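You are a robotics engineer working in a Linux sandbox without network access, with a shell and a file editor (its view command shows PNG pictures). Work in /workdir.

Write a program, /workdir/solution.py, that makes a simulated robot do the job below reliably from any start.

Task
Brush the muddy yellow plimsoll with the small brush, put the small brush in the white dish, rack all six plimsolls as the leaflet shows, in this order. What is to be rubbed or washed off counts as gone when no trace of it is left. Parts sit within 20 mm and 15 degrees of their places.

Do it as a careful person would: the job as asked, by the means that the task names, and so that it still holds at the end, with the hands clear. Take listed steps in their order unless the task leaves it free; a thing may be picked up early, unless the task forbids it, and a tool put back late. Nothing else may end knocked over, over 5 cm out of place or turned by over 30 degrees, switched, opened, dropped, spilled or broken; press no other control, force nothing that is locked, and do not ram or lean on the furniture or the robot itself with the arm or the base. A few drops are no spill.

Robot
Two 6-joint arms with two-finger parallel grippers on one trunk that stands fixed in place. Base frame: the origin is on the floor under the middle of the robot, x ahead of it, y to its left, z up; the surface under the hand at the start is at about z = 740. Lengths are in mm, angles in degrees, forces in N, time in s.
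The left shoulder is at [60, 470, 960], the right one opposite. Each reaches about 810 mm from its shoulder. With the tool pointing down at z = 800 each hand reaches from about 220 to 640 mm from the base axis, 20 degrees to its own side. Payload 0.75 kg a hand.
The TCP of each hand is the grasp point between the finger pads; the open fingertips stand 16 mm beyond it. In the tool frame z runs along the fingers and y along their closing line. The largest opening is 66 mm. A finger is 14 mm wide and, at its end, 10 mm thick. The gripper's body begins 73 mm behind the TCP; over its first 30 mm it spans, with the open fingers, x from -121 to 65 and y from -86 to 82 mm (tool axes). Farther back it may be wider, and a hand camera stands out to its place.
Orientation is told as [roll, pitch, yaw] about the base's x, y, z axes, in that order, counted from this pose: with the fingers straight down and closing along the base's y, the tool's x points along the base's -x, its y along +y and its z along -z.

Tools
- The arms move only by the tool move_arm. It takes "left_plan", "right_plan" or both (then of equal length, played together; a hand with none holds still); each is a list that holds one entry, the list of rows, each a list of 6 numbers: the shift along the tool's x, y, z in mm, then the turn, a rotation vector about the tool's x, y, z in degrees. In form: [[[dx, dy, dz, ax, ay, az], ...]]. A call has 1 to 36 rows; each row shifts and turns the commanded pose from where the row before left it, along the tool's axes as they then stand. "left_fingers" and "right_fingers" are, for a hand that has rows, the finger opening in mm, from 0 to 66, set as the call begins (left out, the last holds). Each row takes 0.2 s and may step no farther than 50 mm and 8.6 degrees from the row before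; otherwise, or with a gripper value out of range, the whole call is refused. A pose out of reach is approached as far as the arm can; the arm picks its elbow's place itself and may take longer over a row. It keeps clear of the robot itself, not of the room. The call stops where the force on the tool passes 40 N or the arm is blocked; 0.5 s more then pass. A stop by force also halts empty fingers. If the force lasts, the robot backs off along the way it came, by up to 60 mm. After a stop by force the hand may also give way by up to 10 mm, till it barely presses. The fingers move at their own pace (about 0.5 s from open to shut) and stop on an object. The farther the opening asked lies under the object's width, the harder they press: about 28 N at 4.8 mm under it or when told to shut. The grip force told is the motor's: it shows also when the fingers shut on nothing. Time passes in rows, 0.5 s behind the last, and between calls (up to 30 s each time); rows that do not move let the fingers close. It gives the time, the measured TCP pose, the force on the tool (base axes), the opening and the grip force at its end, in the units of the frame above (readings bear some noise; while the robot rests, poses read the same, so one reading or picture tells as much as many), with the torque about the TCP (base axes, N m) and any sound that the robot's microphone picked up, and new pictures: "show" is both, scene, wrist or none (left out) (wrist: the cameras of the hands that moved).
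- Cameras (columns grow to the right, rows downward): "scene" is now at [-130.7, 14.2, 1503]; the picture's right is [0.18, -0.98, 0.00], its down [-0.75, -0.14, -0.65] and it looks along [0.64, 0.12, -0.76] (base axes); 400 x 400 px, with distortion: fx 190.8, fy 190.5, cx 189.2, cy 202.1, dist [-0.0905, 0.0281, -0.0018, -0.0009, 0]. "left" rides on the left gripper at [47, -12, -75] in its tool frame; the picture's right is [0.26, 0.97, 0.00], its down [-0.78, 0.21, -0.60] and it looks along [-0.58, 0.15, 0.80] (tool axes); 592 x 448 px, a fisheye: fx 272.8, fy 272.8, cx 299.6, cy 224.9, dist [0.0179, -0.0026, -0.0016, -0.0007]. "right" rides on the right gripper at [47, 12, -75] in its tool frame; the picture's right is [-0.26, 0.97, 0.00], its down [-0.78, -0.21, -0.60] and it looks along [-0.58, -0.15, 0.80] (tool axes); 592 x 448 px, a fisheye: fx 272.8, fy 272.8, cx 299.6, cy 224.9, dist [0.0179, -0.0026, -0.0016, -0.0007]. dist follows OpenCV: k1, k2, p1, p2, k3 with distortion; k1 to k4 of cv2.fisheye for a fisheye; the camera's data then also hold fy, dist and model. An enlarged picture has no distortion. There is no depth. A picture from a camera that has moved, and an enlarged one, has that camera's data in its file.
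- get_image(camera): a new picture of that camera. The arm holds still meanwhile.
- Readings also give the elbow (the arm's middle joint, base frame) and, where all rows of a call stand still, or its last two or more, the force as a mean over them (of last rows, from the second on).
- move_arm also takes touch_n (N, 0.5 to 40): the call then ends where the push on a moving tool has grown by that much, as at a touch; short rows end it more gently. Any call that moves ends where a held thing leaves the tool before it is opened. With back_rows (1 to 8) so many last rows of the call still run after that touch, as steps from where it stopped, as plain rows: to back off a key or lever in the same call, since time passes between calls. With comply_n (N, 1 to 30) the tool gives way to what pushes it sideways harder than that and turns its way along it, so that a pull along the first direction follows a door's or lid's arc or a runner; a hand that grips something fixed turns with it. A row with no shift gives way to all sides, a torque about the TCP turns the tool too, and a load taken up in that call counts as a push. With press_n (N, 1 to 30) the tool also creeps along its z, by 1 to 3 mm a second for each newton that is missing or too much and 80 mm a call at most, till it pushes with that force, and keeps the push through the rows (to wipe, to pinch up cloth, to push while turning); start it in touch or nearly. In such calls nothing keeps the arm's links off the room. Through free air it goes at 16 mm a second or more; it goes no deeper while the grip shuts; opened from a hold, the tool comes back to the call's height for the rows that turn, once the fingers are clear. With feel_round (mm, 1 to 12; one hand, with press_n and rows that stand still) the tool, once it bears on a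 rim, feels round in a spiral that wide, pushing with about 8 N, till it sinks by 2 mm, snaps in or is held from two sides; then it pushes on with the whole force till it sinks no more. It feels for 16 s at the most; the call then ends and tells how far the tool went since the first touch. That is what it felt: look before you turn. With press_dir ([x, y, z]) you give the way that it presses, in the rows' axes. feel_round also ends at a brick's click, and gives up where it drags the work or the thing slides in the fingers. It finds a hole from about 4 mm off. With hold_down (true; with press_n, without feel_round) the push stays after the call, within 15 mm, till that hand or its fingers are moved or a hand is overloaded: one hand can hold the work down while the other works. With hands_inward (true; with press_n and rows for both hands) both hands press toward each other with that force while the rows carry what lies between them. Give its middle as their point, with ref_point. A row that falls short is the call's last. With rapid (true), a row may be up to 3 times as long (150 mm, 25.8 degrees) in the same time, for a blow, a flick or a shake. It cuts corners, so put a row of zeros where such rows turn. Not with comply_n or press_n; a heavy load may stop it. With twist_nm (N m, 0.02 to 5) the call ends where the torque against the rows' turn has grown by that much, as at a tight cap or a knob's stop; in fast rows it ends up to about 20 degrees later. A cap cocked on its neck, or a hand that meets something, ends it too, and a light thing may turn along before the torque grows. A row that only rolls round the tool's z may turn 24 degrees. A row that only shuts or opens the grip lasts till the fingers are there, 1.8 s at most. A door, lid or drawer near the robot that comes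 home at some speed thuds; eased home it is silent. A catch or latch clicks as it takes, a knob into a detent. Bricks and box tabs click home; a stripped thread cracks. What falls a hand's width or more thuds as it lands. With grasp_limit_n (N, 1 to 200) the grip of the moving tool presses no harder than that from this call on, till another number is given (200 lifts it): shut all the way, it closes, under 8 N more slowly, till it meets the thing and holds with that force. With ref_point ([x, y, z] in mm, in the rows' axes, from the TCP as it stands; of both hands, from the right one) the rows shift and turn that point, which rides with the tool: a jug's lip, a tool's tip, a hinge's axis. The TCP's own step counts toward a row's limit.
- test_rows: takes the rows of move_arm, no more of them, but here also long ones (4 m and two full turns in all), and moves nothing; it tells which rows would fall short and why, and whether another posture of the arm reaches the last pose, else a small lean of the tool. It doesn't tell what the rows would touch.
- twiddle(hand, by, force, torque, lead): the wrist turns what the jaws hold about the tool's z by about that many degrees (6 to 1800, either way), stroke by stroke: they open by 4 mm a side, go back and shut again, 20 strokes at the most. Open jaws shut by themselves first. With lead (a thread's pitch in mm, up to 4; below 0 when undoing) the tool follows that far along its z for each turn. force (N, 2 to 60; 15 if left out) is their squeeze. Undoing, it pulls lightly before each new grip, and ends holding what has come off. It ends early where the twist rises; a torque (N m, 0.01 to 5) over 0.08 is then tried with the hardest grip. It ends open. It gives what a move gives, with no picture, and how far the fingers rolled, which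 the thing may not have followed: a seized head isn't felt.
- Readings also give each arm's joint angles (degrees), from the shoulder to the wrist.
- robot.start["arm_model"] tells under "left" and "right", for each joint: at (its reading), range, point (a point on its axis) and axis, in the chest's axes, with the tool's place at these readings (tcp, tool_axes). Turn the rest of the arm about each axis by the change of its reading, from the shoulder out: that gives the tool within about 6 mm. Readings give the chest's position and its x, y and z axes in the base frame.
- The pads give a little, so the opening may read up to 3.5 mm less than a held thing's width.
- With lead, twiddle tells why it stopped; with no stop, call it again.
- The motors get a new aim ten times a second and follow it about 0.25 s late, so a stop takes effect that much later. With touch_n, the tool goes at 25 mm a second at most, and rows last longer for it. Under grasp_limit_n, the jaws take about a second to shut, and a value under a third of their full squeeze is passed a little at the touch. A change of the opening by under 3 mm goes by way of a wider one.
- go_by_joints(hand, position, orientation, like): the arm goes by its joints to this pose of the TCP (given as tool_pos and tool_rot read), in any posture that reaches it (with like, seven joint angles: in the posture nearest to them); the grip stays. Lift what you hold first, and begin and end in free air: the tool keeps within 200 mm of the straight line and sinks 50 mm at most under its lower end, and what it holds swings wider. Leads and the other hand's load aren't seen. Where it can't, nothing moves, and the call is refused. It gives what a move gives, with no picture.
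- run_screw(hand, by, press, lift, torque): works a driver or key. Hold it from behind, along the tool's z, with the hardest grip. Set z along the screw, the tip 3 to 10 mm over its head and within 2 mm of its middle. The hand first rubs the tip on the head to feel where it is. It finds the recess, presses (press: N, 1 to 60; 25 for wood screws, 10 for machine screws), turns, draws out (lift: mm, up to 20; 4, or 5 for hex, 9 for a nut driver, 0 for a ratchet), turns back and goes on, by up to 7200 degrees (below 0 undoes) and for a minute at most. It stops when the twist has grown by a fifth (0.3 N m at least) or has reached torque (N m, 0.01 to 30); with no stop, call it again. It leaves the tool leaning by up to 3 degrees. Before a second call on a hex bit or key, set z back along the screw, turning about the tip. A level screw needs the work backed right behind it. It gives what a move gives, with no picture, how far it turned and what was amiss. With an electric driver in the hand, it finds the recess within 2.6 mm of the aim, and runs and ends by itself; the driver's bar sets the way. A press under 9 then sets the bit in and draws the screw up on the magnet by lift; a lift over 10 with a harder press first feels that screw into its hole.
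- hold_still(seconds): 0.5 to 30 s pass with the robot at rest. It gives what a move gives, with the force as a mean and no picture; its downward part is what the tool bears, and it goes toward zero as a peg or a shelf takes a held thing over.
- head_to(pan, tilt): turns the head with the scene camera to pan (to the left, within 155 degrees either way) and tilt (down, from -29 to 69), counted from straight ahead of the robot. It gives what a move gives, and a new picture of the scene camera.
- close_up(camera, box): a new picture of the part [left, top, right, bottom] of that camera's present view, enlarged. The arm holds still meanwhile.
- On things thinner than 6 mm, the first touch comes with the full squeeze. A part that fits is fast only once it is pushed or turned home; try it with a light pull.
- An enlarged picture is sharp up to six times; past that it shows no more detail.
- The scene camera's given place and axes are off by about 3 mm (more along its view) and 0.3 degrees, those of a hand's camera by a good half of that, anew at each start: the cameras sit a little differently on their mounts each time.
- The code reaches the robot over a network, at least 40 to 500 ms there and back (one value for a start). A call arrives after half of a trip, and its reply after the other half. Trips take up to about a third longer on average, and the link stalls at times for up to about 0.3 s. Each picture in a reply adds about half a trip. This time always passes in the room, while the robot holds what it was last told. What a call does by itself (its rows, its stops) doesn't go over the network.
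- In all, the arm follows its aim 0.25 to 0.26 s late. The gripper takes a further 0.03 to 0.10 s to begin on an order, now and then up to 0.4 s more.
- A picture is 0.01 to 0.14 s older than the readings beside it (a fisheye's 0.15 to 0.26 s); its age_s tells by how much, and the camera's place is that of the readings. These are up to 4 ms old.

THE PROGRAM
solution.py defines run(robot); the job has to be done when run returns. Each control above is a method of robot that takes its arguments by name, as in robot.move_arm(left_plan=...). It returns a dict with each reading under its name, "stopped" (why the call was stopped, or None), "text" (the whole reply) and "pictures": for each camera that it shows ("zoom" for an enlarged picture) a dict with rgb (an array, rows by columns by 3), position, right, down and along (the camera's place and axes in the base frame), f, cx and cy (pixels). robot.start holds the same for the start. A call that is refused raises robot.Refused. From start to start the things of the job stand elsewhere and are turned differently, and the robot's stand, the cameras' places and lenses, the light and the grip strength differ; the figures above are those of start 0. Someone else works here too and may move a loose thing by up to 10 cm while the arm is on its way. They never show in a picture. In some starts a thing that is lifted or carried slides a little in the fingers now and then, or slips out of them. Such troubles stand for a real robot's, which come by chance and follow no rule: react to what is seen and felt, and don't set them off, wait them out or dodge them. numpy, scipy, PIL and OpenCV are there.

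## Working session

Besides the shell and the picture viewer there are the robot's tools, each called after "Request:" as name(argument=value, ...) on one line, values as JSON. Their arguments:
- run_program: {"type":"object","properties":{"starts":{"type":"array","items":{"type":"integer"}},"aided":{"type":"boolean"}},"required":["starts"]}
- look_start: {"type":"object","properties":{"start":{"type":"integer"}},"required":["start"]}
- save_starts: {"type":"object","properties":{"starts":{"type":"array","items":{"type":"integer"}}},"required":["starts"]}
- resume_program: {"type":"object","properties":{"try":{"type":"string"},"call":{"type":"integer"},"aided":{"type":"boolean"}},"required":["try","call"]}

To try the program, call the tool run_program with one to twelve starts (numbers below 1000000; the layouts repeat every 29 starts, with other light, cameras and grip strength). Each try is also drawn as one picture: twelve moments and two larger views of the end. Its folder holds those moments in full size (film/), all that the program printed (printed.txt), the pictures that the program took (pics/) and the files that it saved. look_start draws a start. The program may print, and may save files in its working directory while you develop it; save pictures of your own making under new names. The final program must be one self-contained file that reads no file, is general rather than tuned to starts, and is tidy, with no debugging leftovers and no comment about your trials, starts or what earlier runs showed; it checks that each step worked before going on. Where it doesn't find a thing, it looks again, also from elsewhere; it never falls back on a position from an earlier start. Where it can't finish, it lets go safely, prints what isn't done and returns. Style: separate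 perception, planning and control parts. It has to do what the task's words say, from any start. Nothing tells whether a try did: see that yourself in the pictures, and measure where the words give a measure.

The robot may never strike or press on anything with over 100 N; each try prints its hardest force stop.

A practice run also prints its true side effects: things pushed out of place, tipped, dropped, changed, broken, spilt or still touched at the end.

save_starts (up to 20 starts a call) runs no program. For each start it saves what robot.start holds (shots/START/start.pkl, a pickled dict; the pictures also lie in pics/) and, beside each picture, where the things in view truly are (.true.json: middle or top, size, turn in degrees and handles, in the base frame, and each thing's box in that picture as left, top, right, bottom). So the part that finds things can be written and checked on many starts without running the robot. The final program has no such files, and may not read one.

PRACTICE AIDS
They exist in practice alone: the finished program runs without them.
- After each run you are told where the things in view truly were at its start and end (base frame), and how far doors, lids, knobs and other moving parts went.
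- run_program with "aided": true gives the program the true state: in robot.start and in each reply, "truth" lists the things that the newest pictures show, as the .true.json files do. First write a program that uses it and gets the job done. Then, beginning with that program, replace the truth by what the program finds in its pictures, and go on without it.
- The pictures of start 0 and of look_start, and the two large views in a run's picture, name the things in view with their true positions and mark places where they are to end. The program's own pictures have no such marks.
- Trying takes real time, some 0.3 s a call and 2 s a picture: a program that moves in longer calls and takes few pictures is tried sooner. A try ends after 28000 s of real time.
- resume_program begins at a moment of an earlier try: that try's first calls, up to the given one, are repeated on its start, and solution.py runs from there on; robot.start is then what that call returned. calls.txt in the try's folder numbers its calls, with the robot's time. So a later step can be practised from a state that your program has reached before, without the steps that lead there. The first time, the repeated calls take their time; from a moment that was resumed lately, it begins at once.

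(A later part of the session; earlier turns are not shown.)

```bash
cd /workdir && cat src/p4b_pushing.py
```

```text
# =============================================================================
# Planning: pushing a thing to where the fingers have room to take it
# =============================================================================

class Chart:
    """Distances to the obstacles on a lattice round a spot on the table, to try many positions at once."""

    CELL, SPAN, MARGIN, LEVELS, FAR, ARM = 2.0, 78, 110, 130, 14.0, 590.0

    def __init__(self, frame, parts):
        """The rack is fixed and takes no harm from a graze, so it counts as a little thinner."""
        self.frame = frame
        across = np.arange(-self.SPAN - self.MARGIN, self.SPAN + self.MARGIN + 1, dtype=np.float32) * self.CELL
        axes = across, across, np.arange(self.LEVELS, dtype=np.float32) * self.CELL
        field = np.full([len(axis) for axis in axes], self.FAR, np.float32)
        for pose, solid in parts:
            corners = carry(inverse(frame) @ pose, solid.corners)
            cut = tuple(slice(*np.searchsorted(axis, (low - self.FAR, high + self.FAR)))
                        for axis, low, high in zip(axes, corners.min(0), corners.max(0)))
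            x, y, z = np.ix_(*(axis[part] for axis, part in zip(axes, cut)))
            faces = (solid.faces @ inverse(pose) @ frame + (0, 0, 0, 2 * (solid in RACK.solids))).astype(np.float32)
            field[cut] = np.minimum(field[cut], reduce(np.maximum, (a * x + b * y + d + c * z for a, b, c, d in faces)))
        self.field = np.ascontiguousarray(np.moveaxis(field.clip(-self.FAR) * 4, 2, 0).round(), np.int8)
        self.from_above = np.minimum.accumulate(self.field[::-1])[::-1]
        self.stations = np.stack(np.meshgrid(*[across[self.MARGIN:-self.MARGIN]] * 2, [0], indexing="ij"), -1)[:, :, 0]

    def room(self, points, field, every=1):
        """The clearance of the points, when shifted to each station, or to every few."""
        x, y, z = np.round(points / self.CELL).astype(int).T
        inside = (np.maximum(abs(x), abs(y)) <= self.MARGIN) & (z < self.LEVELS)
        windows = sliding_window_view(field, self.stations.shape[:2], axis=(1, 2))[..., ::every, ::every]
        return windows[z[inside].clip(0), x[inside] + self.MARGIN, y[inside] + self.MARGIN].min(0) / np.float32(4)

    def spare_reach(self, tool, every=1):
        """By how much the nearer arm is long enough for a tool pose, when shifted to each station."""
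        wrist = carry(raised(tool, HOVER / 2), (0, 0, -WRIST_TO_TCP))
        shoulders = carry(inverse(self.frame), [SHOULDER[hand][:3, 3] for hand in HANDS]) - wrist
        x, y = self.stations[::every, :1, X], self.stations[:1, ::every, Y]
        return self.ARM - np.sqrt(np.minimum(*((x - a) ** 2 + (y - b) ** 2 + c ** 2 for a, b, c in shoulders)))

    def cells(self, at):
        return tuple(np.clip(np.round(part / self.CELL).astype(int) + self.SPAN, 0, 2 * self.SPAN)
                     for part in (at.real, at.imag))


class Slider:
    """How a flat-lying thing gives way to fingers. Points of the plane are complex, angles in radians."""

    FRICTION, SPAN = 0.15, 240

    def __init__(self, shape):
        sides, bounds = compass(24) @ (1, 1j), (shape.skin[:, :2] @ compass(24).T).max(0)
        heights = grid(*[range(-self.SPAN, self.SPAN + 1)] * 2) @ compass(24).T - bounds
        self.distances, self.normals = heights.max(1), sides[heights.argmax(1)]
        self.gyration = 0.75 * bounds.max()

    def cells(self, points):
        x, y = (np.clip(part + self.SPAN + 0.5, 0, 2 * self.SPAN).astype(int) for part in (points.real, points.imag))
        return x * (2 * self.SPAN + 1) + y

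    def apart(self, points, angle):
        """How far from the thing, which is turned by an angle, the nearest of each row of points is."""
        return self.distances[self.cells(points / np.exp(1j * angle))].min(-1)

    def yielded(self, outline, way, at, angle):
        """The thing's position and angle once it is out of the way of a finger that has gone some way."""
        spin = np.exp(1j * angle)
        points = (outline - at[..., None]) / spin[..., None]
        point = np.take_along_axis(points, self.distances[self.cells(points)].argmin(-1)[..., None], -1)[..., 0]
        lever, inward, way = 1j * point, -self.normals[self.cells(point)], way / spin
        force = (way - lever * (way * lever.conj()).real / (self.gyration ** 2 + abs(lever) ** 2)) / inward
        force = inward * (1 + 1j * np.clip(force.imag / np.maximum(force.real, 1e-3), -self.FRICTION, self.FRICTION))
        turning = (force * lever.conj()).real / self.gyration ** 2
        depth = np.maximum(-self.distances[self.cells(point)], 0)
        amount = depth / np.maximum(((force + lever * turning) / inward).real, 0.4)
        return at + force * amount * spin, angle + turning * amount


@dataclass
class Push:
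    """The tool comes in to `start` and goes straight to `end`; the thing should then be at `outcome`."""
    hand: str
    opening: float
    pinch: bool         # whether the fingers hold an end of the thing on the way
    start: Place
    end: Place
    outcome: Place
    prospect: float     # what it will still cost, after that, to take the thing


class PushPlanner:
    """Maps what it costs to push a thing clear from each pose near its own, and chooses pushes by that map."""

    TURNS, STEP, COARSE, TIP_Z, TOUCH_Z = 36, 3.0, 3, 15.0, 30.0
    WAYS = np.array([1, 1j, -1, -1j])
    STRIDES = (2, 3, 4, 6, 8, 11)       # the lengths of the map's pushes, in its cells
    ERRORS = np.array([0, 3j, -3j])     # of the fingers' place, to either side of their way
    SNUG, DOUBT, LOST = 2.0, 14.0, 225.0

    def __init__(self, planner, name):
        world = planner.world
        self.planner, self.name, self.shape = planner, name, world.things[name].shape
        self.random, self.slider = np.random.default_rng(len(planner.setbacks)), Slider(self.shape)
        spot = (inverse(world.pose("rack")) @ world.pose(name))[:2, 3]
        self.origin = shift(*np.round(spot / Chart.CELL) * Chart.CELL)
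        self.chart = Chart(world.pose("rack") @ self.origin, planner.solids([name]))
        self.cell = self.COARSE * self.chart.CELL
        self.map_attitudes()
        self.map_prospects(world.ground)

    def state(self):
        """The thing's position and angle in the chart."""
        world = self.planner.world
        pose = inverse(world.pose("rack") @ self.origin) @ world.pose(self.name)
        return pose[:2, 3] @ (1, 1j), np.radians(yaw_of(pose))

    def turns(self, angle):
        """An angle in the map's steps."""
        return angle * self.TURNS / (2 * np.pi)

    def holds_good(self):
        return self.planner.world.things[self.name].shape is self.shape and abs(self.state()[0]) < 80

    @staticmethod
    def outline(points, count=12):
        """So many points evenly round some points of the plane; far away if there are none."""
        if not len(points):
            return np.full(count, 1e4 + 0j)
        ring = points[np.argmax(points @ compass(16).T, 0)[np.r_[:16, 0]]] @ (1, 1j)
        along = np.r_[0, np.cumsum(abs(np.diff(ring)))]
        return np.interp(np.arange(count) * along[-1] / count, along, ring)

    def attitudes_of_hand(self):
        """(tool, opening) with one finger or both low enough to push, and neither likely to graze the top."""
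        leans = [(a, b) for a, b in grid(*[range(-45, 46, 15)] * 2) if a * b == 0 or abs(a) <= 30 and -30 <= b < 0]
        for lean, yaw, opening in itertools.product(leans, (0, 90, 180, 270), (0, 16, 52)):
            tool = turn(Y, lean[1]) @ turn(X, lean[0]) @ turn(Z, yaw) @ POINTING_DOWN
            low, high = sorted(finger[:, Z].min() for finger in np.split(carry(tool, finger_points(opening)), 2))
            both = high - low < 18
            lift = min(self.TIP_Z - low, self.TIP_Z + 6 - high) if both else self.TIP_Z - low
            if (both or high + lift > self.TOUCH_Z + 6) and carry(tool, BODY_SKIN)[:, Z].min() + lift > 52:
                yield raised(tool, lift), opening

    def map_attitudes(self):
        """For each attitude: where the hand can be, and the outlines of its fingers at the thing's height.

        It comes in along its fingers; a flank may then glance off an edge, but an end would land on it.
        """
        chart, self.attitudes, tips, rooms = self.chart, [], [], []
        for tool, opening in self.attitudes_of_hand():
            within = chart.spare_reach(tool) > 0
            within[[0, -1]] = within[:, [0, -1]] = False
            if within.any():
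                points = hand_points(opening)
                ends = np.vstack([points[points[:, Z] > 10] - (0, 0, back) for back in np.arange(0, ENTRY, 4)])
                beside = np.minimum(chart.room(carry(tool, points), chart.field),
                                    chart.room(carry(backed(tool, ENTRY), points), chart.from_above))
                above = np.minimum(beside, chart.room(carry(tool, ends), chart.field) - 1.5)
                rooms.append(np.where(within, [above, beside], 0))
                fingers = np.split(carry(tool, finger_points(opening)), 2)
                tips.append([self.outline(finger[finger[:, Z] < self.TOUCH_Z, :2]) for finger in fingers])
                self.attitudes.append((tool, opening))
        self.tips, (self.room_above, self.room_beside) = np.array(tips), np.moveaxis(rooms, 1, 0)

    def cost(self, room, length):
        """Of a push so long, in which the hand has so much room."""
        return np.where(room > self.SNUG, 8 + length / 12 + np.maximum(8 - room, 0) ** 2 / 3, self.LOST)

    def closing_in(self, attitude, start, ways, angle):
        """Of hands placed about the thing, those that are just clear of it, each with the ways that lead to it."""
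        tips = self.tips[attitude].reshape(len(start), -1) + start[:, None]
        clear = self.slider.apart(tips, angle)
        near = np.flatnonzero((clear > 3.5) & (clear < 3.5 + self.cell))
        k, way = np.nonzero(self.slider.apart(tips[near, None] + 8 * ways[:, None], angle) < clear[near, None] - 3)
        return attitude[near[k]], start[near[k]], way

    def advanced(self, attitude, hand, way, at, angle):
        """The thing's position and angle once the hand has gone one more step."""
        for finger in (0, 1):
            at, angle = self.slider.yielded(self.tips[attitude, finger] + hand[..., None], way, at, angle)
        return at, angle

    def shifted(self, maps, margin, fill):
        """Windows on maps: entry [..., i, j] is a map as seen i - margin and j - margin cells further on."""
        padded = np.pad(maps, [(0, 0)] * (maps.ndim - 2) + [(margin, margin)] * 2, constant_values=fill)
        return sliding_window_view(padded, maps.shape[-2:], axis=(-2, -1))

    def map_runs(self):
        """For each stride, way and attitude: the cost of a push that begins in each cell."""
        runs = np.zeros((len(self.STRIDES), 4, *self.room_above[:, ::self.COARSE, ::self.COARSE].shape), np.uint8)
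        for k, way in enumerate(self.WAYS):
            room = self.room_above
            for far in range(1, self.STRIDES[-1] * self.COARSE + 1):
                room = np.minimum(room, np.roll(self.room_beside, -far * int(way.real + way.imag), 1 + k % 2))
                if far / self.COARSE in self.STRIDES:
                    best = ndimage.maximum_filter1d(room, self.COARSE, 2 - k % 2)[:, ::self.COARSE, ::self.COARSE]
                    runs[self.STRIDES.index(far / self.COARSE), k] = self.cost(best, far * self.chart.CELL)
        return runs

    def moves(self, angle, runs, margin):
        """The steps (turns and cells) that pushes give the thing at an angle, and their cost in each cell.

        A push also costs as much as its outcome may differ from the whole step that stands for it.
        """
        spots = grid(*[np.arange(-margin, margin + 1) * self.cell] * 2) @ (1, 1j)
        spots = spots[self.slider.apart(spots[:, None], angle) < 56]
        attitude, start = np.repeat(np.arange(len(self.tips)), len(spots)), np.tile(spots, len(self.tips))
        attitude, start, way = self.closing_in(attitude, start, self.WAYS, angle)
        towards, pushes = self.WAYS[way, None], []
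        at, turned = (np.full((len(start), 2), value) for value in (0j, angle))
        for far in np.arange(1, self.STRIDES[-1] * self.cell / self.STEP + 1) * self.STEP:
            hand = start[:, None] + (far + self.ERRORS[1:]) * towards
            at, turned = self.advanced(attitude[:, None], hand, towards, at, turned)
            if far / self.cell in self.STRIDES:
                ends = np.dstack([self.turns(turned - angle), at.real / self.cell, at.imag / self.cell])
                step = ends.mean(1, keepdims=True).round()
                doubt = np.linalg.norm(ends - step, axis=2).mean(1) * self.DOUBT
                pushes.append(np.c_[step[:, 0], doubt, 0 * way + self.STRIDES.index(far / self.cell), way, attitude,
                                    start.real / self.cell + margin, start.imag / self.cell + margin])
        pushes = np.vstack(pushes).round().astype(int)
        pushes = pushes[pushes[:, :3].any(1) & (pushes[:, 3] < 256 - self.LOST)]
        pushes = pushes[np.lexsort(pushes[:, :3].T)]
        groups = np.split(pushes, np.flatnonzero(np.diff(pushes[:, :3], axis=0).any(1)) + 1)
        return (np.array([group[0, :3] for group in groups]),
                np.array([(runs[tuple(group[:, 4:].T)] + group[:, 3, None, None].astype(np.uint8)).min(0)
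                          for group in groups]))

    def map_taking(self):
        """For each turn and cell: the cost of taking the thing there, or of first pulling it out by an end."""
        chart, points, costs = self.chart, hand_points(self.shape.width + PLAY), []
        grasps = [(cost, grasp, chart.from_above) for cost, grasp in grasps_of(self.shape, (0, -25, 25))]
        grasps += [(8 + cost, pinch, chart.field) for cost, pinch in self.shape.pinches]
        for yaw in np.arange(self.TURNS) * 360 / self.TURNS:
            least = self.LOST
            for cost, grasp, field in grasps:
                tool = turn(Z, yaw) @ grasp
                room, spare = chart.room(carry(tool, points), field, self.COARSE), chart.spare_reach(tool, self.COARSE)
                effort = 2 * (cost + chart.FAR - room) + np.maximum(30 - spare, 0) / 3
                least = np.minimum(least, np.where((spare > 0) & (room > 5), effort, self.LOST))
            costs.append(least)
        return np.array(costs, np.float32)

    def map_prospects(self, ground, margin=19):
        """Value iteration over the thing's poses; the blur stands for the chance in each push's outcome."""
        chart, angles = self.chart, np.arange(self.TURNS) * 2 * np.pi / self.TURNS
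        on_table = ground.distance(carry(chart.frame, chart.stations)) < 15
        self.fits = np.array([np.where(on_table, chart.room(carry(turn(Z, yaw), self.shape.skin), chart.field), -9)
                              for yaw in np.degrees(angles)])
        blocked = self.fits[:, ::self.COARSE, ::self.COARSE] < -1
        runs, in_the_way = self.shifted(self.map_runs(), margin, self.LOST), self.shifted(blocked, margin, True)
        moves = []
        for k, angle in enumerate(angles):
            steps, costs = self.moves(angle, runs, margin)
            way = [(steps * part).round().astype(int).T for part in (0.33, 0.67, 1)]
            way = [((k + turns) % self.TURNS, margin + x, margin + y) for turns, x, y in way]
            barred = np.any([in_the_way[cells] for cells in way], 0)
            moves.append((way[-1], np.where(barred, np.uint8(self.LOST), costs)))
        prospect = taking = self.map_taking()
        for _ in range(14):
            beside = ndimage.minimum_filter(np.where(blocked, self.LOST, prospect), 3) + 15
            prospect = np.where(blocked, beside, prospect).clip(0, self.LOST)
            self.prospect = ndimage.gaussian_filter(prospect, 0.6, mode=("wrap", "nearest", "nearest"))
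            ahead = self.shifted(self.prospect, margin, self.LOST)
            prospect = np.minimum(taking, [(ahead[end] + costs).min(0) for end, costs in moves])

    def look_up(self, at, angle):
        """The thing's clearance and its prospect at some poses."""
        turns, cell = self.turns(angle), at / self.cell + self.chart.SPAN / self.COARSE * (1 + 1j)
        return (self.fits[(np.round(turns).astype(int) % self.TURNS, *self.chart.cells(at))],
                ndimage.map_coordinates(self.prospect, [turns, cell.real, cell.imag], order=1, mode="grid-wrap"))

    def some(self, room, count):
        """Indices of so many at random; rather those with little room, which are the rarer."""
        return np.argsort(self.random.random(len(room)) * room ** 2)[:count]

    def sample(self, origin, angle, count=12000):
        """Pushes that the hand has room to begin: attitude, start and way."""
        stations, ways = self.chart.stations @ (1, 1j, 0), compass(16) @ (1, 1j)
        near = self.slider.apart(stations[..., None] - origin, angle) < 56
        attitude, x, y = np.nonzero((self.room_above > self.SNUG) & near)
        keep = self.some(self.room_above[attitude, x, y], 15 * count)
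        attitude, start, way = self.closing_in(attitude[keep], stations[x[keep], y[keep]] - origin, ways, angle)
        start, way = start + origin, ways[way]
        room = np.minimum(self.room_above[(attitude, *self.chart.cells(start))],
                          self.room_beside[(attitude, *self.chart.cells(start + 12 * way))])
        keep = np.flatnonzero(room > self.SNUG)
        keep = keep[self.some(room[keep], count)]
        return attitude[keep], start[keep], way[keep]

    def outcomes(self, origin, turned):
        """Rows of: cost, prospect, attitude, the hand's start and end, the thing's position and angle.

        Each push is also tried with the fingers a little off, and its prospect is the mean of those tries.
        """
        attitude, start, way = self.sample(origin, turned)
        at, angle = (np.full((len(start), len(self.ERRORS)), value) for value in (origin, turned))
        fits, prospect = self.look_up(at, angle)
        room, least = self.room_above[(attitude, *self.chart.cells(start))], min(fits.min(initial=2) - 1, 0.5)
        rows = []
        for length in self.STEP * np.arange(1, 29):
            hand = start + way * length
            hands = hand[:, None] + way[:, None] * self.ERRORS
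            at, angle = self.advanced(attitude[:, None], hands, way[:, None], at, angle)
            room = np.minimum(room, self.room_beside[(attitude, *self.chart.cells(hand))])
            fits, ahead = self.look_up(at, angle)
            prospect = np.where(fits > least, ahead, prospect)
            moved = abs(at[:, 0] - origin) + abs(angle[:, 0] - turned) * self.slider.gyration
            alive = (room > self.SNUG) & (fits[:, 0] > least)
            rows.append(np.c_[self.cost(room, length), prospect.mean(1), attitude, start, hand, at[:, 0], angle[:, 0]][
                alive & (moved > 6)])
            attitude, start, way, at, angle, room, prospect = (
                values[alive] for values in (attitude, start, way, at, angle, room, prospect))
        return np.vstack(rows)

    def pulls(self):
        """Ways to pinch an end of the thing and draw it along its length; first those with the most room."""
        world, opening, pulls = self.planner.world, self.shape.width + PLAY, []
        pose, obstacles, points = world.pose(self.name), self.planner.obstacles([self.name]), hand_points(opening)
        for (cost, pinch), length in itertools.product(self.shape.pinches, (20, 35, 50)):
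            way = [pose @ shift(x=np.sign(pinch[X, 3]) * far) for far in np.arange(0, length + 1, 5)]
            tools = [spot @ pinch for spot in way] + [backed(pose @ pinch, far) for far in (15, 30, ENTRY)]
            room = min(obstacles.distance(tool, points, 8) for tool in tools)
            if room > 0.5 and all(obstacles.distance(spot, self.shape.skin, 4) > -1 for spot in way):
                end = inverse(self.chart.frame) @ way[-1]
                prospect = self.look_up(end[:2, 3:].T @ (1, 1j), np.radians([yaw_of(end)]))[1][0]
                poses = [inverse(self.chart.frame) @ place for place in (pose @ pinch, way[-1] @ pinch)] + [end]
                pulls.append((self.cost(room + 2, length) + cost + prospect - 8, prospect, opening, poses, True))
        return sorted(pulls, key=lambda pull: pull[0])

    def pushes(self):
        """The most promising pushes, in the same form: total cost, prospect, opening, poses, whether it pinches."""
        rows = self.outcomes(*self.state())
        for cost, prospect, attitude, start, end, at, angle in rows[np.argsort(rows[:, :2].real.sum(1))][:6000]:
            tool, opening = self.attitudes[int(attitude.real)]
            poses = [shift(point.real, point.imag) @ pose
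                     for point, pose in ((start, tool), (end, tool), (at, turn(Z, np.degrees(angle.real))))]
            yield (cost + prospect).real, prospect.real, opening, poses, False

    def plan(self):
        """The most promising push or pull that an arm can make; None if none leads anywhere."""
        world = self.planner.world
        for _, prospect, opening, poses, pinch in heapq.merge(self.pulls(), self.pushes(), key=lambda move: move[0]):
            places = [Place("rack", self.origin @ pose) for pose in poses]
            strain, hand = min((sum(self.planner.strain(hand, place.where(world)) for place in places[:2]), hand)
                               for hand in HANDS)
            if np.isfinite(strain) and prospect < self.LOST - 20:
                return Push(hand, opening, pinch, *places, prospect)
        return None
```

```bash
cd /workdir && cat src/p5_control.py
```

```text
# =============================================================================
# Control: the arms
# =============================================================================

BRISK, CAREFUL, SCRUBBING, CREEPING = 35.0, 14.0, 10.0, 5.0      # mm a row
MOST_ROWS, STILL = 36, [0.0] * 6
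SUNK = 10.0     # how far a thing that has slid is taken to hang below its first hold


def between(a, b):
    """Joint angles in small steps from a, exclusive, to b."""
    return np.linspace(a, b, int(abs(b - a).max() / 0.5) + 2)[1:]


class Arm:
    """Turns joint paths into rows, leading each joint by the lag that its friction causes."""

    def __init__(self, hand):
        self.hand, self.opening, self.opening_sent = hand, FULLY_OPEN, None
        self.learnt = np.zeros((2, 6))

    def lag(self, joints):
        """Command less reading when running forwards and backwards; the shoulder's grows with the reach."""
        reach = np.hypot(*(tool_at(self.hand, joints) - SHOULDER[self.hand])[:2, 3]) / 500
        return self.learnt + [[0.1, 0.35 - 0.7 * reach, 0.15, 0.2, 0.2, 0.2],
                              [-0.1, -0.25 - 1.55 * reach, -0.7, -0.2, -0.25, -0.2]]

    def rest_at(self, stance, stopped):
        """Take the command to be where the arm stands; after a stop that is only roughly so."""
        self.aim, self.aimed, self.run, self.stopped = stance.tool, stance.joints, np.zeros(6), stopped

    def rows(self, stance, path, pace):
        """Rows along the waypoints, of at most `pace` mm each and slowing down at the end."""
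        aims, lead, self.run = [self.aimed], self.aimed - stance.joints, np.zeros(6)
        way = np.zeros(6)
        for a, b in zip([stance.joints] + path, path):
            self.run = np.where(self.run * (b - a) < 0, 0, self.run) + b - a
            way = np.where(abs(self.run) > 0.15, np.sign(self.run), way)
            aims += list(between(a, b) + np.select([way > 0, way < 0], self.lag(b), lead))
        fine = [self.aim] + [tool_at(self.hand, joints) for a, b in zip(aims, aims[1:]) for joints in between(a, b)]
        steps = np.array([gap(a, b) for a, b in zip(fine, fine[1:])])
        done = np.r_[0, np.cumsum(np.maximum(steps[:, 0] / pace, steps[:, 1] / min(7.5, pace / 3)))]
        sizes = np.r_[0.5, np.ones(max(0, int(done[-1]))), 0.5, 0.2]
        rows = []
        for place in np.interp(np.cumsum(sizes) / sizes.sum() * done[-1], done, np.arange(len(fine))):
            k = min(int(place), len(fine) - 2)
            aim = blend(fine[k], fine[k + 1], place - k)
            rows.append(step_between(self.aim, aim).tolist())
            self.aim = aim
        self.aimed = aims[-1]
        return rows

    def learn(self, stance):
        """Joints that have just run some way show their lag in that direction."""
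        surplus = self.aimed - stance.joints - self.lag(stance.joints)
        self.learnt = np.clip(self.learnt + np.array([self.run > 0.8, self.run < -0.8]) * surplus / 2, -0.7, 0.7)


class Motion:
    """Moves the hands and keeps the world's record of how they stand."""

    def __init__(self, robot, world, planner):
        self.robot, self.world, self.planner = robot, world, planner
        self.arms = {hand: Arm(hand) for hand in HANDS}
        self.note(robot.start)
        for hand in HANDS:
            self.take_over(hand)

    def note(self, reply):
        self.reading, self.world.stances = reply, {hand: Stance(reply, hand) for hand in HANDS}

    def take_over(self, hand):
        """Send an arm to where it stands, which makes its commanded pose known."""
        position, orientation, joints = (list(self.reading[f"{hand}_{key}"])
                                         for key in ("tool_pos", "tool_rot", "joint angles"))
        self.arms[hand].rest_at(self.world.stances[hand], stopped=False)
        self.note(self.robot.go_by_joints(hand=hand, position=position, orientation=orientation, like=joints))

    def send(self, hand, rows, **options):
        arm = self.arms[hand]
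        for first in range(0, len(rows), MOST_ROWS):
            orders = {f"{hand}_plan": [rows[first:first + MOST_ROWS]]}
            if arm.opening != arm.opening_sent:
                orders[f"{hand}_fingers"] = arm.opening_sent = float(arm.opening)
            reply = self.robot.move_arm(**orders, **options)
            self.note(reply)
            if reply["stopped"] or "out of reach" in reply["text"]:
                arm.rest_at(self.world.stances[hand], stopped=True)
                raise Trouble(f"the {hand} arm stopped: {reply['stopped'] or 'out of reach'}")
        return reply

    def follow(self, hand, path, pace, free=True):
        """Go along joint waypoints; only moves through free air tell the joints' lag."""
        arm = self.arms[hand]
        self.send(hand, arm.rows(self.world.stances[hand], path, pace) + [STILL] * 2)
        if free and not arm.stopped:
            arm.learn(self.world.stances[hand])

    def travel(self, hand, tool):
        self.follow(hand, self.planner.route(hand, tool, self.arms[hand].opening), BRISK)

    def slide(self, hand, tool, pace=CAREFUL, free=True):
        self.follow(hand, self.planner.line(hand, [tool]), pace, free)

    def settle(self, hand, tool, pace=CAREFUL):
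        """Go straight to a pose, and correct once if the hand is not there."""
        for _ in range(2):
            self.slide(hand, tool, pace)
            miss = gap(self.world.tool(hand), tool)[0]
            if miss > 12:
                raise Trouble(f"the {hand} hand is held up {miss:.0f} mm short of its aim")
            if miss < 3.5:
                return

    def fingers(self, hand, opening):
        self.arms[hand].opening = opening
        self.send(hand, [STILL] * 4)
        return self.world.stances[hand].opening

    def rise(self, hand):
        """Draw the hand and its load up, sliding out first from under whatever is above them."""
        aside = self.planner.way_up(hand)
        if aside is None and self.world.held_by(hand):
            raise Trouble(f"the {self.world.held_by(hand)} can't be lifted from where it is")
        if aside is None:
            self.slide(hand, backed(self.world.tool(hand), ENTRY), free=False)
        elif max(gap(aside, self.world.tool(hand))) > 1:
            self.slide(hand, raised(aside, 1), CREEPING, free=False)
        self.slide(hand, raised(self.world.tool(hand), HOVER))

    def park(self, hand):
        pose = self.planner.out_of_the_way(hand)
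        if gap(self.world.tool(hand), pose)[0] > 40:
            self.travel(hand, pose)


# =============================================================================
# Control: the cameras
# =============================================================================

WORK_AREA = grid((170, 760), (-520, 720), [TABLE_Z])
UNSURE = 1.5    # the mud on a toe that can't be seen: more than on a clean one, less than on a muddy one


class Lookout:
    """Takes pictures and keeps the world up to date with them."""

    def __init__(self, robot, world, planner, motion):
        self.robot, self.world, self.planner, self.motion = robot, world, planner, motion
        self.head = View("scene", robot.start["pictures"]["scene"], world.stances)
        for hand in HANDS:
            camera = View(hand, robot.start["pictures"][hand], world.stances).pose
            world.mounts[hand] = inverse(pose_read(robot.start, hand)) @ camera

    def from_hand(self, hand):
        return self.world.view(hand, self.motion.send(hand, [STILL], show="wrist")["pictures"][hand])

    def zoom(self, whole, points, least):
        """An enlarged square of a camera's picture around the points, at least so many pixels wide."""
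        pixels = whole.pixels(carry(inverse(self.world.camera(whole)), points))
        size = np.array(whole.rgb.shape[1::-1])
        side = min(max(least, np.ptp(pixels, axis=0).max()), size.min())
        corner = np.clip((pixels.min(0) + pixels.max(0) - side) / 2, 0, size - side)
        reply = self.robot.close_up(camera=whole.camera, box=[int(v) for v in (*corner, *(corner + side))])
        return self.world.view(whole.camera, reply["pictures"]["zoom"])

    def close_view(self, point, taken):
        """The sharpest picture of a place from the head; one already taken, if it is well inside that."""
        for view in taken:
            pixel = view.pixels(carry(inverse(self.world.camera(view)), point))
            if abs(pixel / view.rgb.shape[1::-1] - 0.5).max() < 0.24:
                return view
        taken.append(self.zoom(self.head, [point], 66))
        return taken[-1]

    def missing(self):
        return [name for name in SHAPES if name not in self.world.things]

    def moved(self):
        """The missing things that are taken to be upright."""
        return [name for name in self.missing() if name not in self.world.fallen]

    def find_from_head(self, name, overview, taken):
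        world, tried = self.world, []
        if name in ("rack", "leaflet"):
            return world.search(overview, name, 0.5)
        for guess in world.places_for(overview, name, SHAPES[name]):
            view = self.close_view(guess[:3, 3], taken)
            if view not in tried and world.search(view, name, 0.76):
                return True
            tried.append(view)
        return False

    def survey(self):
        """From the head: forget what is gone from its place, and seek all that isn't known."""
        world, taken = self.world, []
        for name in [name for name, thing in world.things.items() if thing.shape not in (RACK, LEAFLET)]:
            if not world.things[name].hand:
                world.loosen(name, World.NUDGED)
                if world.observe(self.close_view(world.pose(name)[:3, 3], taken)).lacks(name):
                    world.forget(name)
        if self.moved():
            overview, seen = self.zoom(self.head, WORK_AREA, 100), len(taken)
            for name in self.moved():
                self.find_from_head(name, overview, taken)
            for view in taken[seen:]:
                world.observe(view)

    def seek_in(self, view):
        """Seek what has been moved in a hand's picture."""
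        for name in self.moved():
            if name != "leaflet":
                self.world.search(view, name, 0.76)

    def all_found(self):
        return not set(self.missing()) - {"leaflet"}

    def roam(self, hands):
        """Seek what is missing with the hands' cameras: where it last was, then along the rack."""
        world = self.world
        spots = [world.last_seen[name] for name in self.missing() if name in world.last_seen]
        spots += list(carry(world.pose("rack"), grid((0, -170), (-220, 220, 0, -400, 400), [0])))
        for spot in spots:
            hand = min(hands, key=lambda hand: np.linalg.norm(SHOULDER[hand][:3, 3] - spot))
            self.motion.park(other(hand))
            views = []
            for tool in self.planner.lookouts(hand, spot):
                self.motion.travel(hand, tool)
                views.append(self.from_hand(hand))
                world.observe(views[-1])
                self.seek_in(views[-1])
                if self.all_found():
                    return
            for name in self.missing():
                if views and name in TIPPED and name in world.last_seen:
                    world.search_fallen(views, name)
            if self.all_found():
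                return
        world.fallen.clear()
        raise Trouble("not found: the " + " and the ".join(self.missing()))

    def calibrate(self, hand):
        """Learn an arm's errors, by looking from three sides at the shoes nearest to it."""
        spots = sorted((self.world.pose(name)[:3, 3] for name in PLIMSOLLS if name in self.world.things),
                       key=lambda spot: np.linalg.norm(spot - SHOULDER[hand][:3, 3]))
        known = 0
        for tool in self.planner.lookouts(hand, np.mean(spots[:3] or [self.world.pose("rack")[:3, 3]], axis=0)):
            self.motion.travel(hand, tool)
            view = self.from_hand(hand)
            known += bool(self.world.observe(view) if known else self.world.calibrate(view))
        if known < 2:
            raise Trouble(f"the {hand} camera's pictures don't match the head's")

    def check(self, hand, name, needed=True):
        """Look with the hand: a thing, and those near the hand, have to be where they are thought to be."""
        world, view = self.world, self.from_hand(hand)
        fit = world.follow(view, name)
        if world.things[name].hand and fit.share(name) < 0.4:
            world.things[name].loose = True
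            raise Trouble(f"the {name} can't be made out in the {hand} hand")
        gone = [key for key, thing in world.things.items() if thing.shape not in (RACK, LEAFLET) and not thing.hand
                and (not fit.shows(key) if key == name and needed else
                     fit.lacks(key) and np.linalg.norm((world.pose(key) - world.tool(hand))[:2, 3]) < 150)]
        if gone:
            for key in gone:
                world.forget(key, fallen=key == name and not world.held_by(hand))
            self.seek_in(view)
            raise Trouble("not where it was: the " + " and the ".join(gone))
        return view

    def mud_from_head(self, name):
        """How much mud the head's camera sees on a shoe's toe, with the hands out of the way."""
        for hand in HANDS:
            self.motion.park(hand)
        view = self.close_view(self.world.pose(name)[:3, 3], [])
        if not self.world.follow(view, name).shows(name):
            raise Trouble(f"the {name} is not where it was")
        tip = carry(self.world.pose(name), [Plimsoll.TOE_TIP])
        return UNSURE if STAND.hides(self.world.camera(view)[:3, 3], tip, 3)[0] else self.world.mud(view, name)

    def mud(self, hand, name):
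        """Find where a shoe has got to, and how much mud there is on its toe: with a hand's camera if it can."""
        world = self.world
        for _ in range(2):
            expected, viewpoint = world.pose(name), self.planner.viewpoint(hand, name)
            if viewpoint is None:
                break
            self.motion.travel(hand, viewpoint)
            whole = self.check(hand, name)
            close = self.zoom(whole, carry(world.pose(name), grid((5, 90), (-40, 40), [27])), 75)
            if world.observe(close).shows(name) and toe_shift(expected, world.pose(name)) < 10:
                return world.mud(close, name)
        return self.mud_from_head(name)


# =============================================================================
# Control: pushing, taking, brushing and leaving
# =============================================================================

class Handling:
    def __init__(self, world, planner, motion, lookout):
        self.world, self.planner, self.motion, self.lookout = world, planner, motion, lookout
        self.grips, self.widths = {}, {}    # per hand, as the fingers shut

    def push(self, name, push):
        """Come in beside a thing or on its end, push or pull it, and see where it has got to."""
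        world, motion, hand, before = self.world, self.motion, push.hand, self.world.pose(name)
        motion.arms[hand].opening, back = push.opening, shift(z=-ENTRY)
        motion.travel(hand, raised(push.start.where(world) @ back, 20))
        world.loosen(name, World.NUDGED)
        for stage, pace in ((back, CAREFUL), (np.eye(4), CREEPING)):
            self.lookout.check(hand, name, needed=False)
            if max(gap(before, world.pose(name))) > 4:
                return
            motion.settle(hand, push.start.where(world) @ stage, pace)
        start, end = push.start.where(world), push.end.where(world)
        if push.pinch:
            motion.fingers(hand, 0)
        motion.slide(hand, end, CREEPING, free=False)
        world.put(name, world.things[name].shape, push.outcome.where(world), World.UNKNOWN)
        if push.pinch:
            motion.fingers(hand, push.opening)
        else:
            end = blend(end, start, min(1, 5 / gap(end, start)[0]))
            motion.slide(hand, end, CREEPING, free=False)
        motion.follow(hand, self.planner.line(hand, [end @ back, raised(end @ back, 20)]), CAREFUL, free=False)
        world.forget(name)
        motion.fingers(hand, FULLY_OPEN)
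        self.lookout.seek_in(self.lookout.from_hand(hand))
        if not self.lookout.all_found():
            self.lookout.roam([hand])

    def pick(self, hand, name, grasp):
        """Come down on a thing, looking on the way, shut the fingers on it and lift it."""
        world, motion = self.world, self.motion
        shape, before = world.things[name].shape, world.pose(name)
        motion.arms[hand].opening = shape.width + PLAY
        motion.travel(hand, above(before @ grasp, HOVER))
        world.loosen(name, World.NUDGED)
        for height in (38, 0):
            self.lookout.check(hand, name)
            if max(gap(before, world.pose(name))) > 8:
                raise Trouble(f"the {name} lies otherwise than was thought")
            motion.settle(hand, above(world.pose(name) @ grasp, height))
        self.shut(hand, name, shape, world.pose(name))
        motion.rise(hand)
        self.check_hold(hand, name, 3)

    def shut(self, hand, name, shape, pose):
        """Shut the fingers on a thing; they have to stop at about its width."""
        width = self.motion.fingers(hand, 0)
        if abs(width - shape.width) > 9:
            raise Trouble(f"the fingers shut to {width:.0f} mm on the {name}")
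        self.grips[hand], self.widths[hand] = inverse(self.world.tool(hand)) @ pose, width
        self.world.put(name, shape, self.grips[hand], World.IN_HAND, hand)

    def hand_over(self, name, leg, grasp):
        """Offer a tipped thing in mid-air to the other hand, which takes it as it would an upright one."""
        world, motion, giver, taker = self.world, self.motion, leg.hand, other(leg.hand)
        shape = world.things[name].shape
        motion.travel(giver, self.tool_for(name, leg.place))
        self.check_hold(giver, name, 6)
        motion.arms[taker].opening = shape.upright.width + PLAY
        motion.travel(taker, backed(world.pose(name) @ grasp, HOVER))
        world.loosen(name, World.ASKEW)
        try:
            for far in (45, 20, 0):
                self.lookout.check(taker, name)
                motion.settle(taker, backed(world.pose(name) @ grasp, far))
            self.shut(taker, name, shape.upright, world.pose(name) @ shape.lie)
        finally:
            free = other(world.things[name].hand)
            motion.fingers(free, max(shape.width, shape.upright.width) + PLAY)
            motion.slide(free, backed(world.tool(free), HOVER))
            motion.park(free)
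        self.check_hold(taker, name, 6)

    def check_hold(self, hand, name, play):
        """Look at a held thing; the fingers must not have shut by more than some play since they took it."""
        if self.world.stances[hand].opening < self.widths[hand] - play:
            self.world.things[name].loose = True
            raise Trouble(f"the {name} has slid in the {hand} hand")
        self.lookout.check(hand, name)

    def tool_for(self, name, place):
        return place.where(self.world) @ inverse(self.world.grip(name))

    def lower(self, hand, name, place, heights):
        """Bring a held thing over a place and down by stages, looking before each."""
        for height in heights:
            self.check_hold(hand, name, 6)
            self.motion.settle(hand, raised(self.tool_for(name, place), height))

    def let_go(self, hand):
        """Open the fingers a little and draw them up."""
        world, name = self.world, self.world.held_by(hand)
        pose = world.pose(name)
        self.motion.fingers(hand, min(FULLY_OPEN, world.stances[hand].opening + 12))
        world.put(name, world.things[name].shape, flat(*pose[:3, 3], yaw_of(pose)), World.LET_GO)
        self.motion.slide(hand, above(world.tool(hand), HOVER))

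    def place(self, hand, name, place):
        self.motion.travel(hand, raised(self.tool_for(name, place), HOVER))
        self.lower(hand, name, place, (30, 7))
        self.motion.slide(hand, raised(self.tool_for(name, place), -1), CREEPING, free=False)
        self.let_go(hand)
        self.lookout.check(hand, name)

    def scrub(self, hand, place, depth):
        """Bear on a place with the bristles and go to and fro; the soft joints turn depth into force."""
        self.motion.travel(hand, raised(self.tool_for("brush", place), 40))
        self.lower(hand, "brush", place, [12])
        tool, along = raised(self.tool_for("brush", place), -depth), place.where(self.world)[:3, X] * STROKE
        self.motion.slide(hand, tool, CREEPING, free=False)
        self.world.loosen(place.base, World.SHOVED)
        strokes = [shift(*along * side) @ tool for side in (1, -1) * 3 + (0,)]
        self.motion.follow(hand, self.planner.line(hand, strokes), SCRUBBING, free=False)
        self.motion.slide(hand, raised(tool, depth + 40))

    def set_down(self, hand):
        """Lower what the hand holds till it lands, and let go; a thing that has swung levels itself."""
        name = self.world.held_by(hand)
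        self.motion.slide(hand, raised(self.world.tool(hand), -self.planner.headroom(hand)), SCRUBBING, free=False)
        self.let_go(hand)
        self.world.forget(name, fallen=True)

    def rescue(self, hand, name):
        """Get a thing that may fall onto the table, by the shortest way and without relying on pictures."""
        world = self.world
        world.things[name] = replace(world.things[name], anchor=self.grips[hand] @ shift(z=-SUNK))
        world.reset(name, World.IN_HAND)
        if world.pose(name)[Z, 3] - self.planner.headroom(hand) > TABLE_Z + 10:
            place = self.planner.place_nearby(name)
            if place:
                self.motion.travel(hand, raised(self.tool_for(name, place), HOVER))
        self.set_down(hand)

    def set_aside(self, hand):
        """Put what the hand holds down in a free place nearby."""
        name = self.world.held_by(hand)
        place = self.planner.place_nearby(name) if name else None
        if place:
            self.place(hand, name, place)
        elif name:
            self.set_down(hand)

    def withdraw(self, hand):
        """After trouble: see to what the hand has lost or is losing, free the fingers, and get clear."""
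        world, motion, name = self.world, self.motion, self.world.held_by(hand)
        if name and world.stances[hand].opening < 15:
            print(f"the {name} has slipped out of the {hand} hand")
            world.forget(name, fallen=True)
        elif name and world.things[name].loose:
            self.rescue(hand, name)
        elif name and self.planner.way_up(hand) is None:
            self.set_down(hand)
        name, opening = world.held_by(hand), world.stances[hand].opening
        if not name and motion.arms[hand].opening < opening - 3:
            motion.fingers(hand, min(FULLY_OPEN, opening + 12))
        if self.planner.obstacles([name]).clearance(world.tool(hand), self.planner.bulk(hand, opening), 40) < 35:
            motion.rise(hand)
        if motion.arms[hand].stopped:
            motion.take_over(hand)
```

```bash
cd /workdir && ls runs | tail -40; cat dev/tr.sh; cat dev/e0.py; cat dev/build.sh
```

```text
033_start61
033_start66
034_start32
034_start37
034_start61
034_start66
035_start30
036_start30
037_start30
037_start43
038_start87
038_start88
038_start89
038_start90
038_start91
038_start93
038_start94
038_start95
039_start100
039_start102
039_start103
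039_start104
039_start105
039_start106
039_start107
039_start108
039_start96
039_start97
039_start98
039_start99
040_start109
040_start110
040_start111
040_start112
040_start113
040_start114
040_start115
040_start130
040_start136
040_start92
#!/bin/bash
# troubles, pushes and mud per run
for d in /workdir/runs/$1*; do f=$d/log.txt; [ -f $f ] || continue; echo "== $(basename $d) pushes $(grep -c '^PUSHED' $f) mud $(grep '^MUD' $f | cut -d' ' -f2 | tr '\n' ' ') depth $(grep '^SCRUB' $f | cut -d' ' -f4 | tr '\n' ' ')"; grep -E "^(trouble|FALLEN|HANDOVER|Not done|STOP \()" $f | sed 's/; the commanded.*//; s/stopped in row.*: the held/held/' | cut -c1-130; done

#!/bin/bash
cd /workdir; cat src/p*.py > dev/lib.py
if [ -n "$1" ]; then cat dev/lib.py dev/debug.py "$1" > solution.py; else cp dev/lib.py solution.py; fi
python3 -m py_compile solution.py
```

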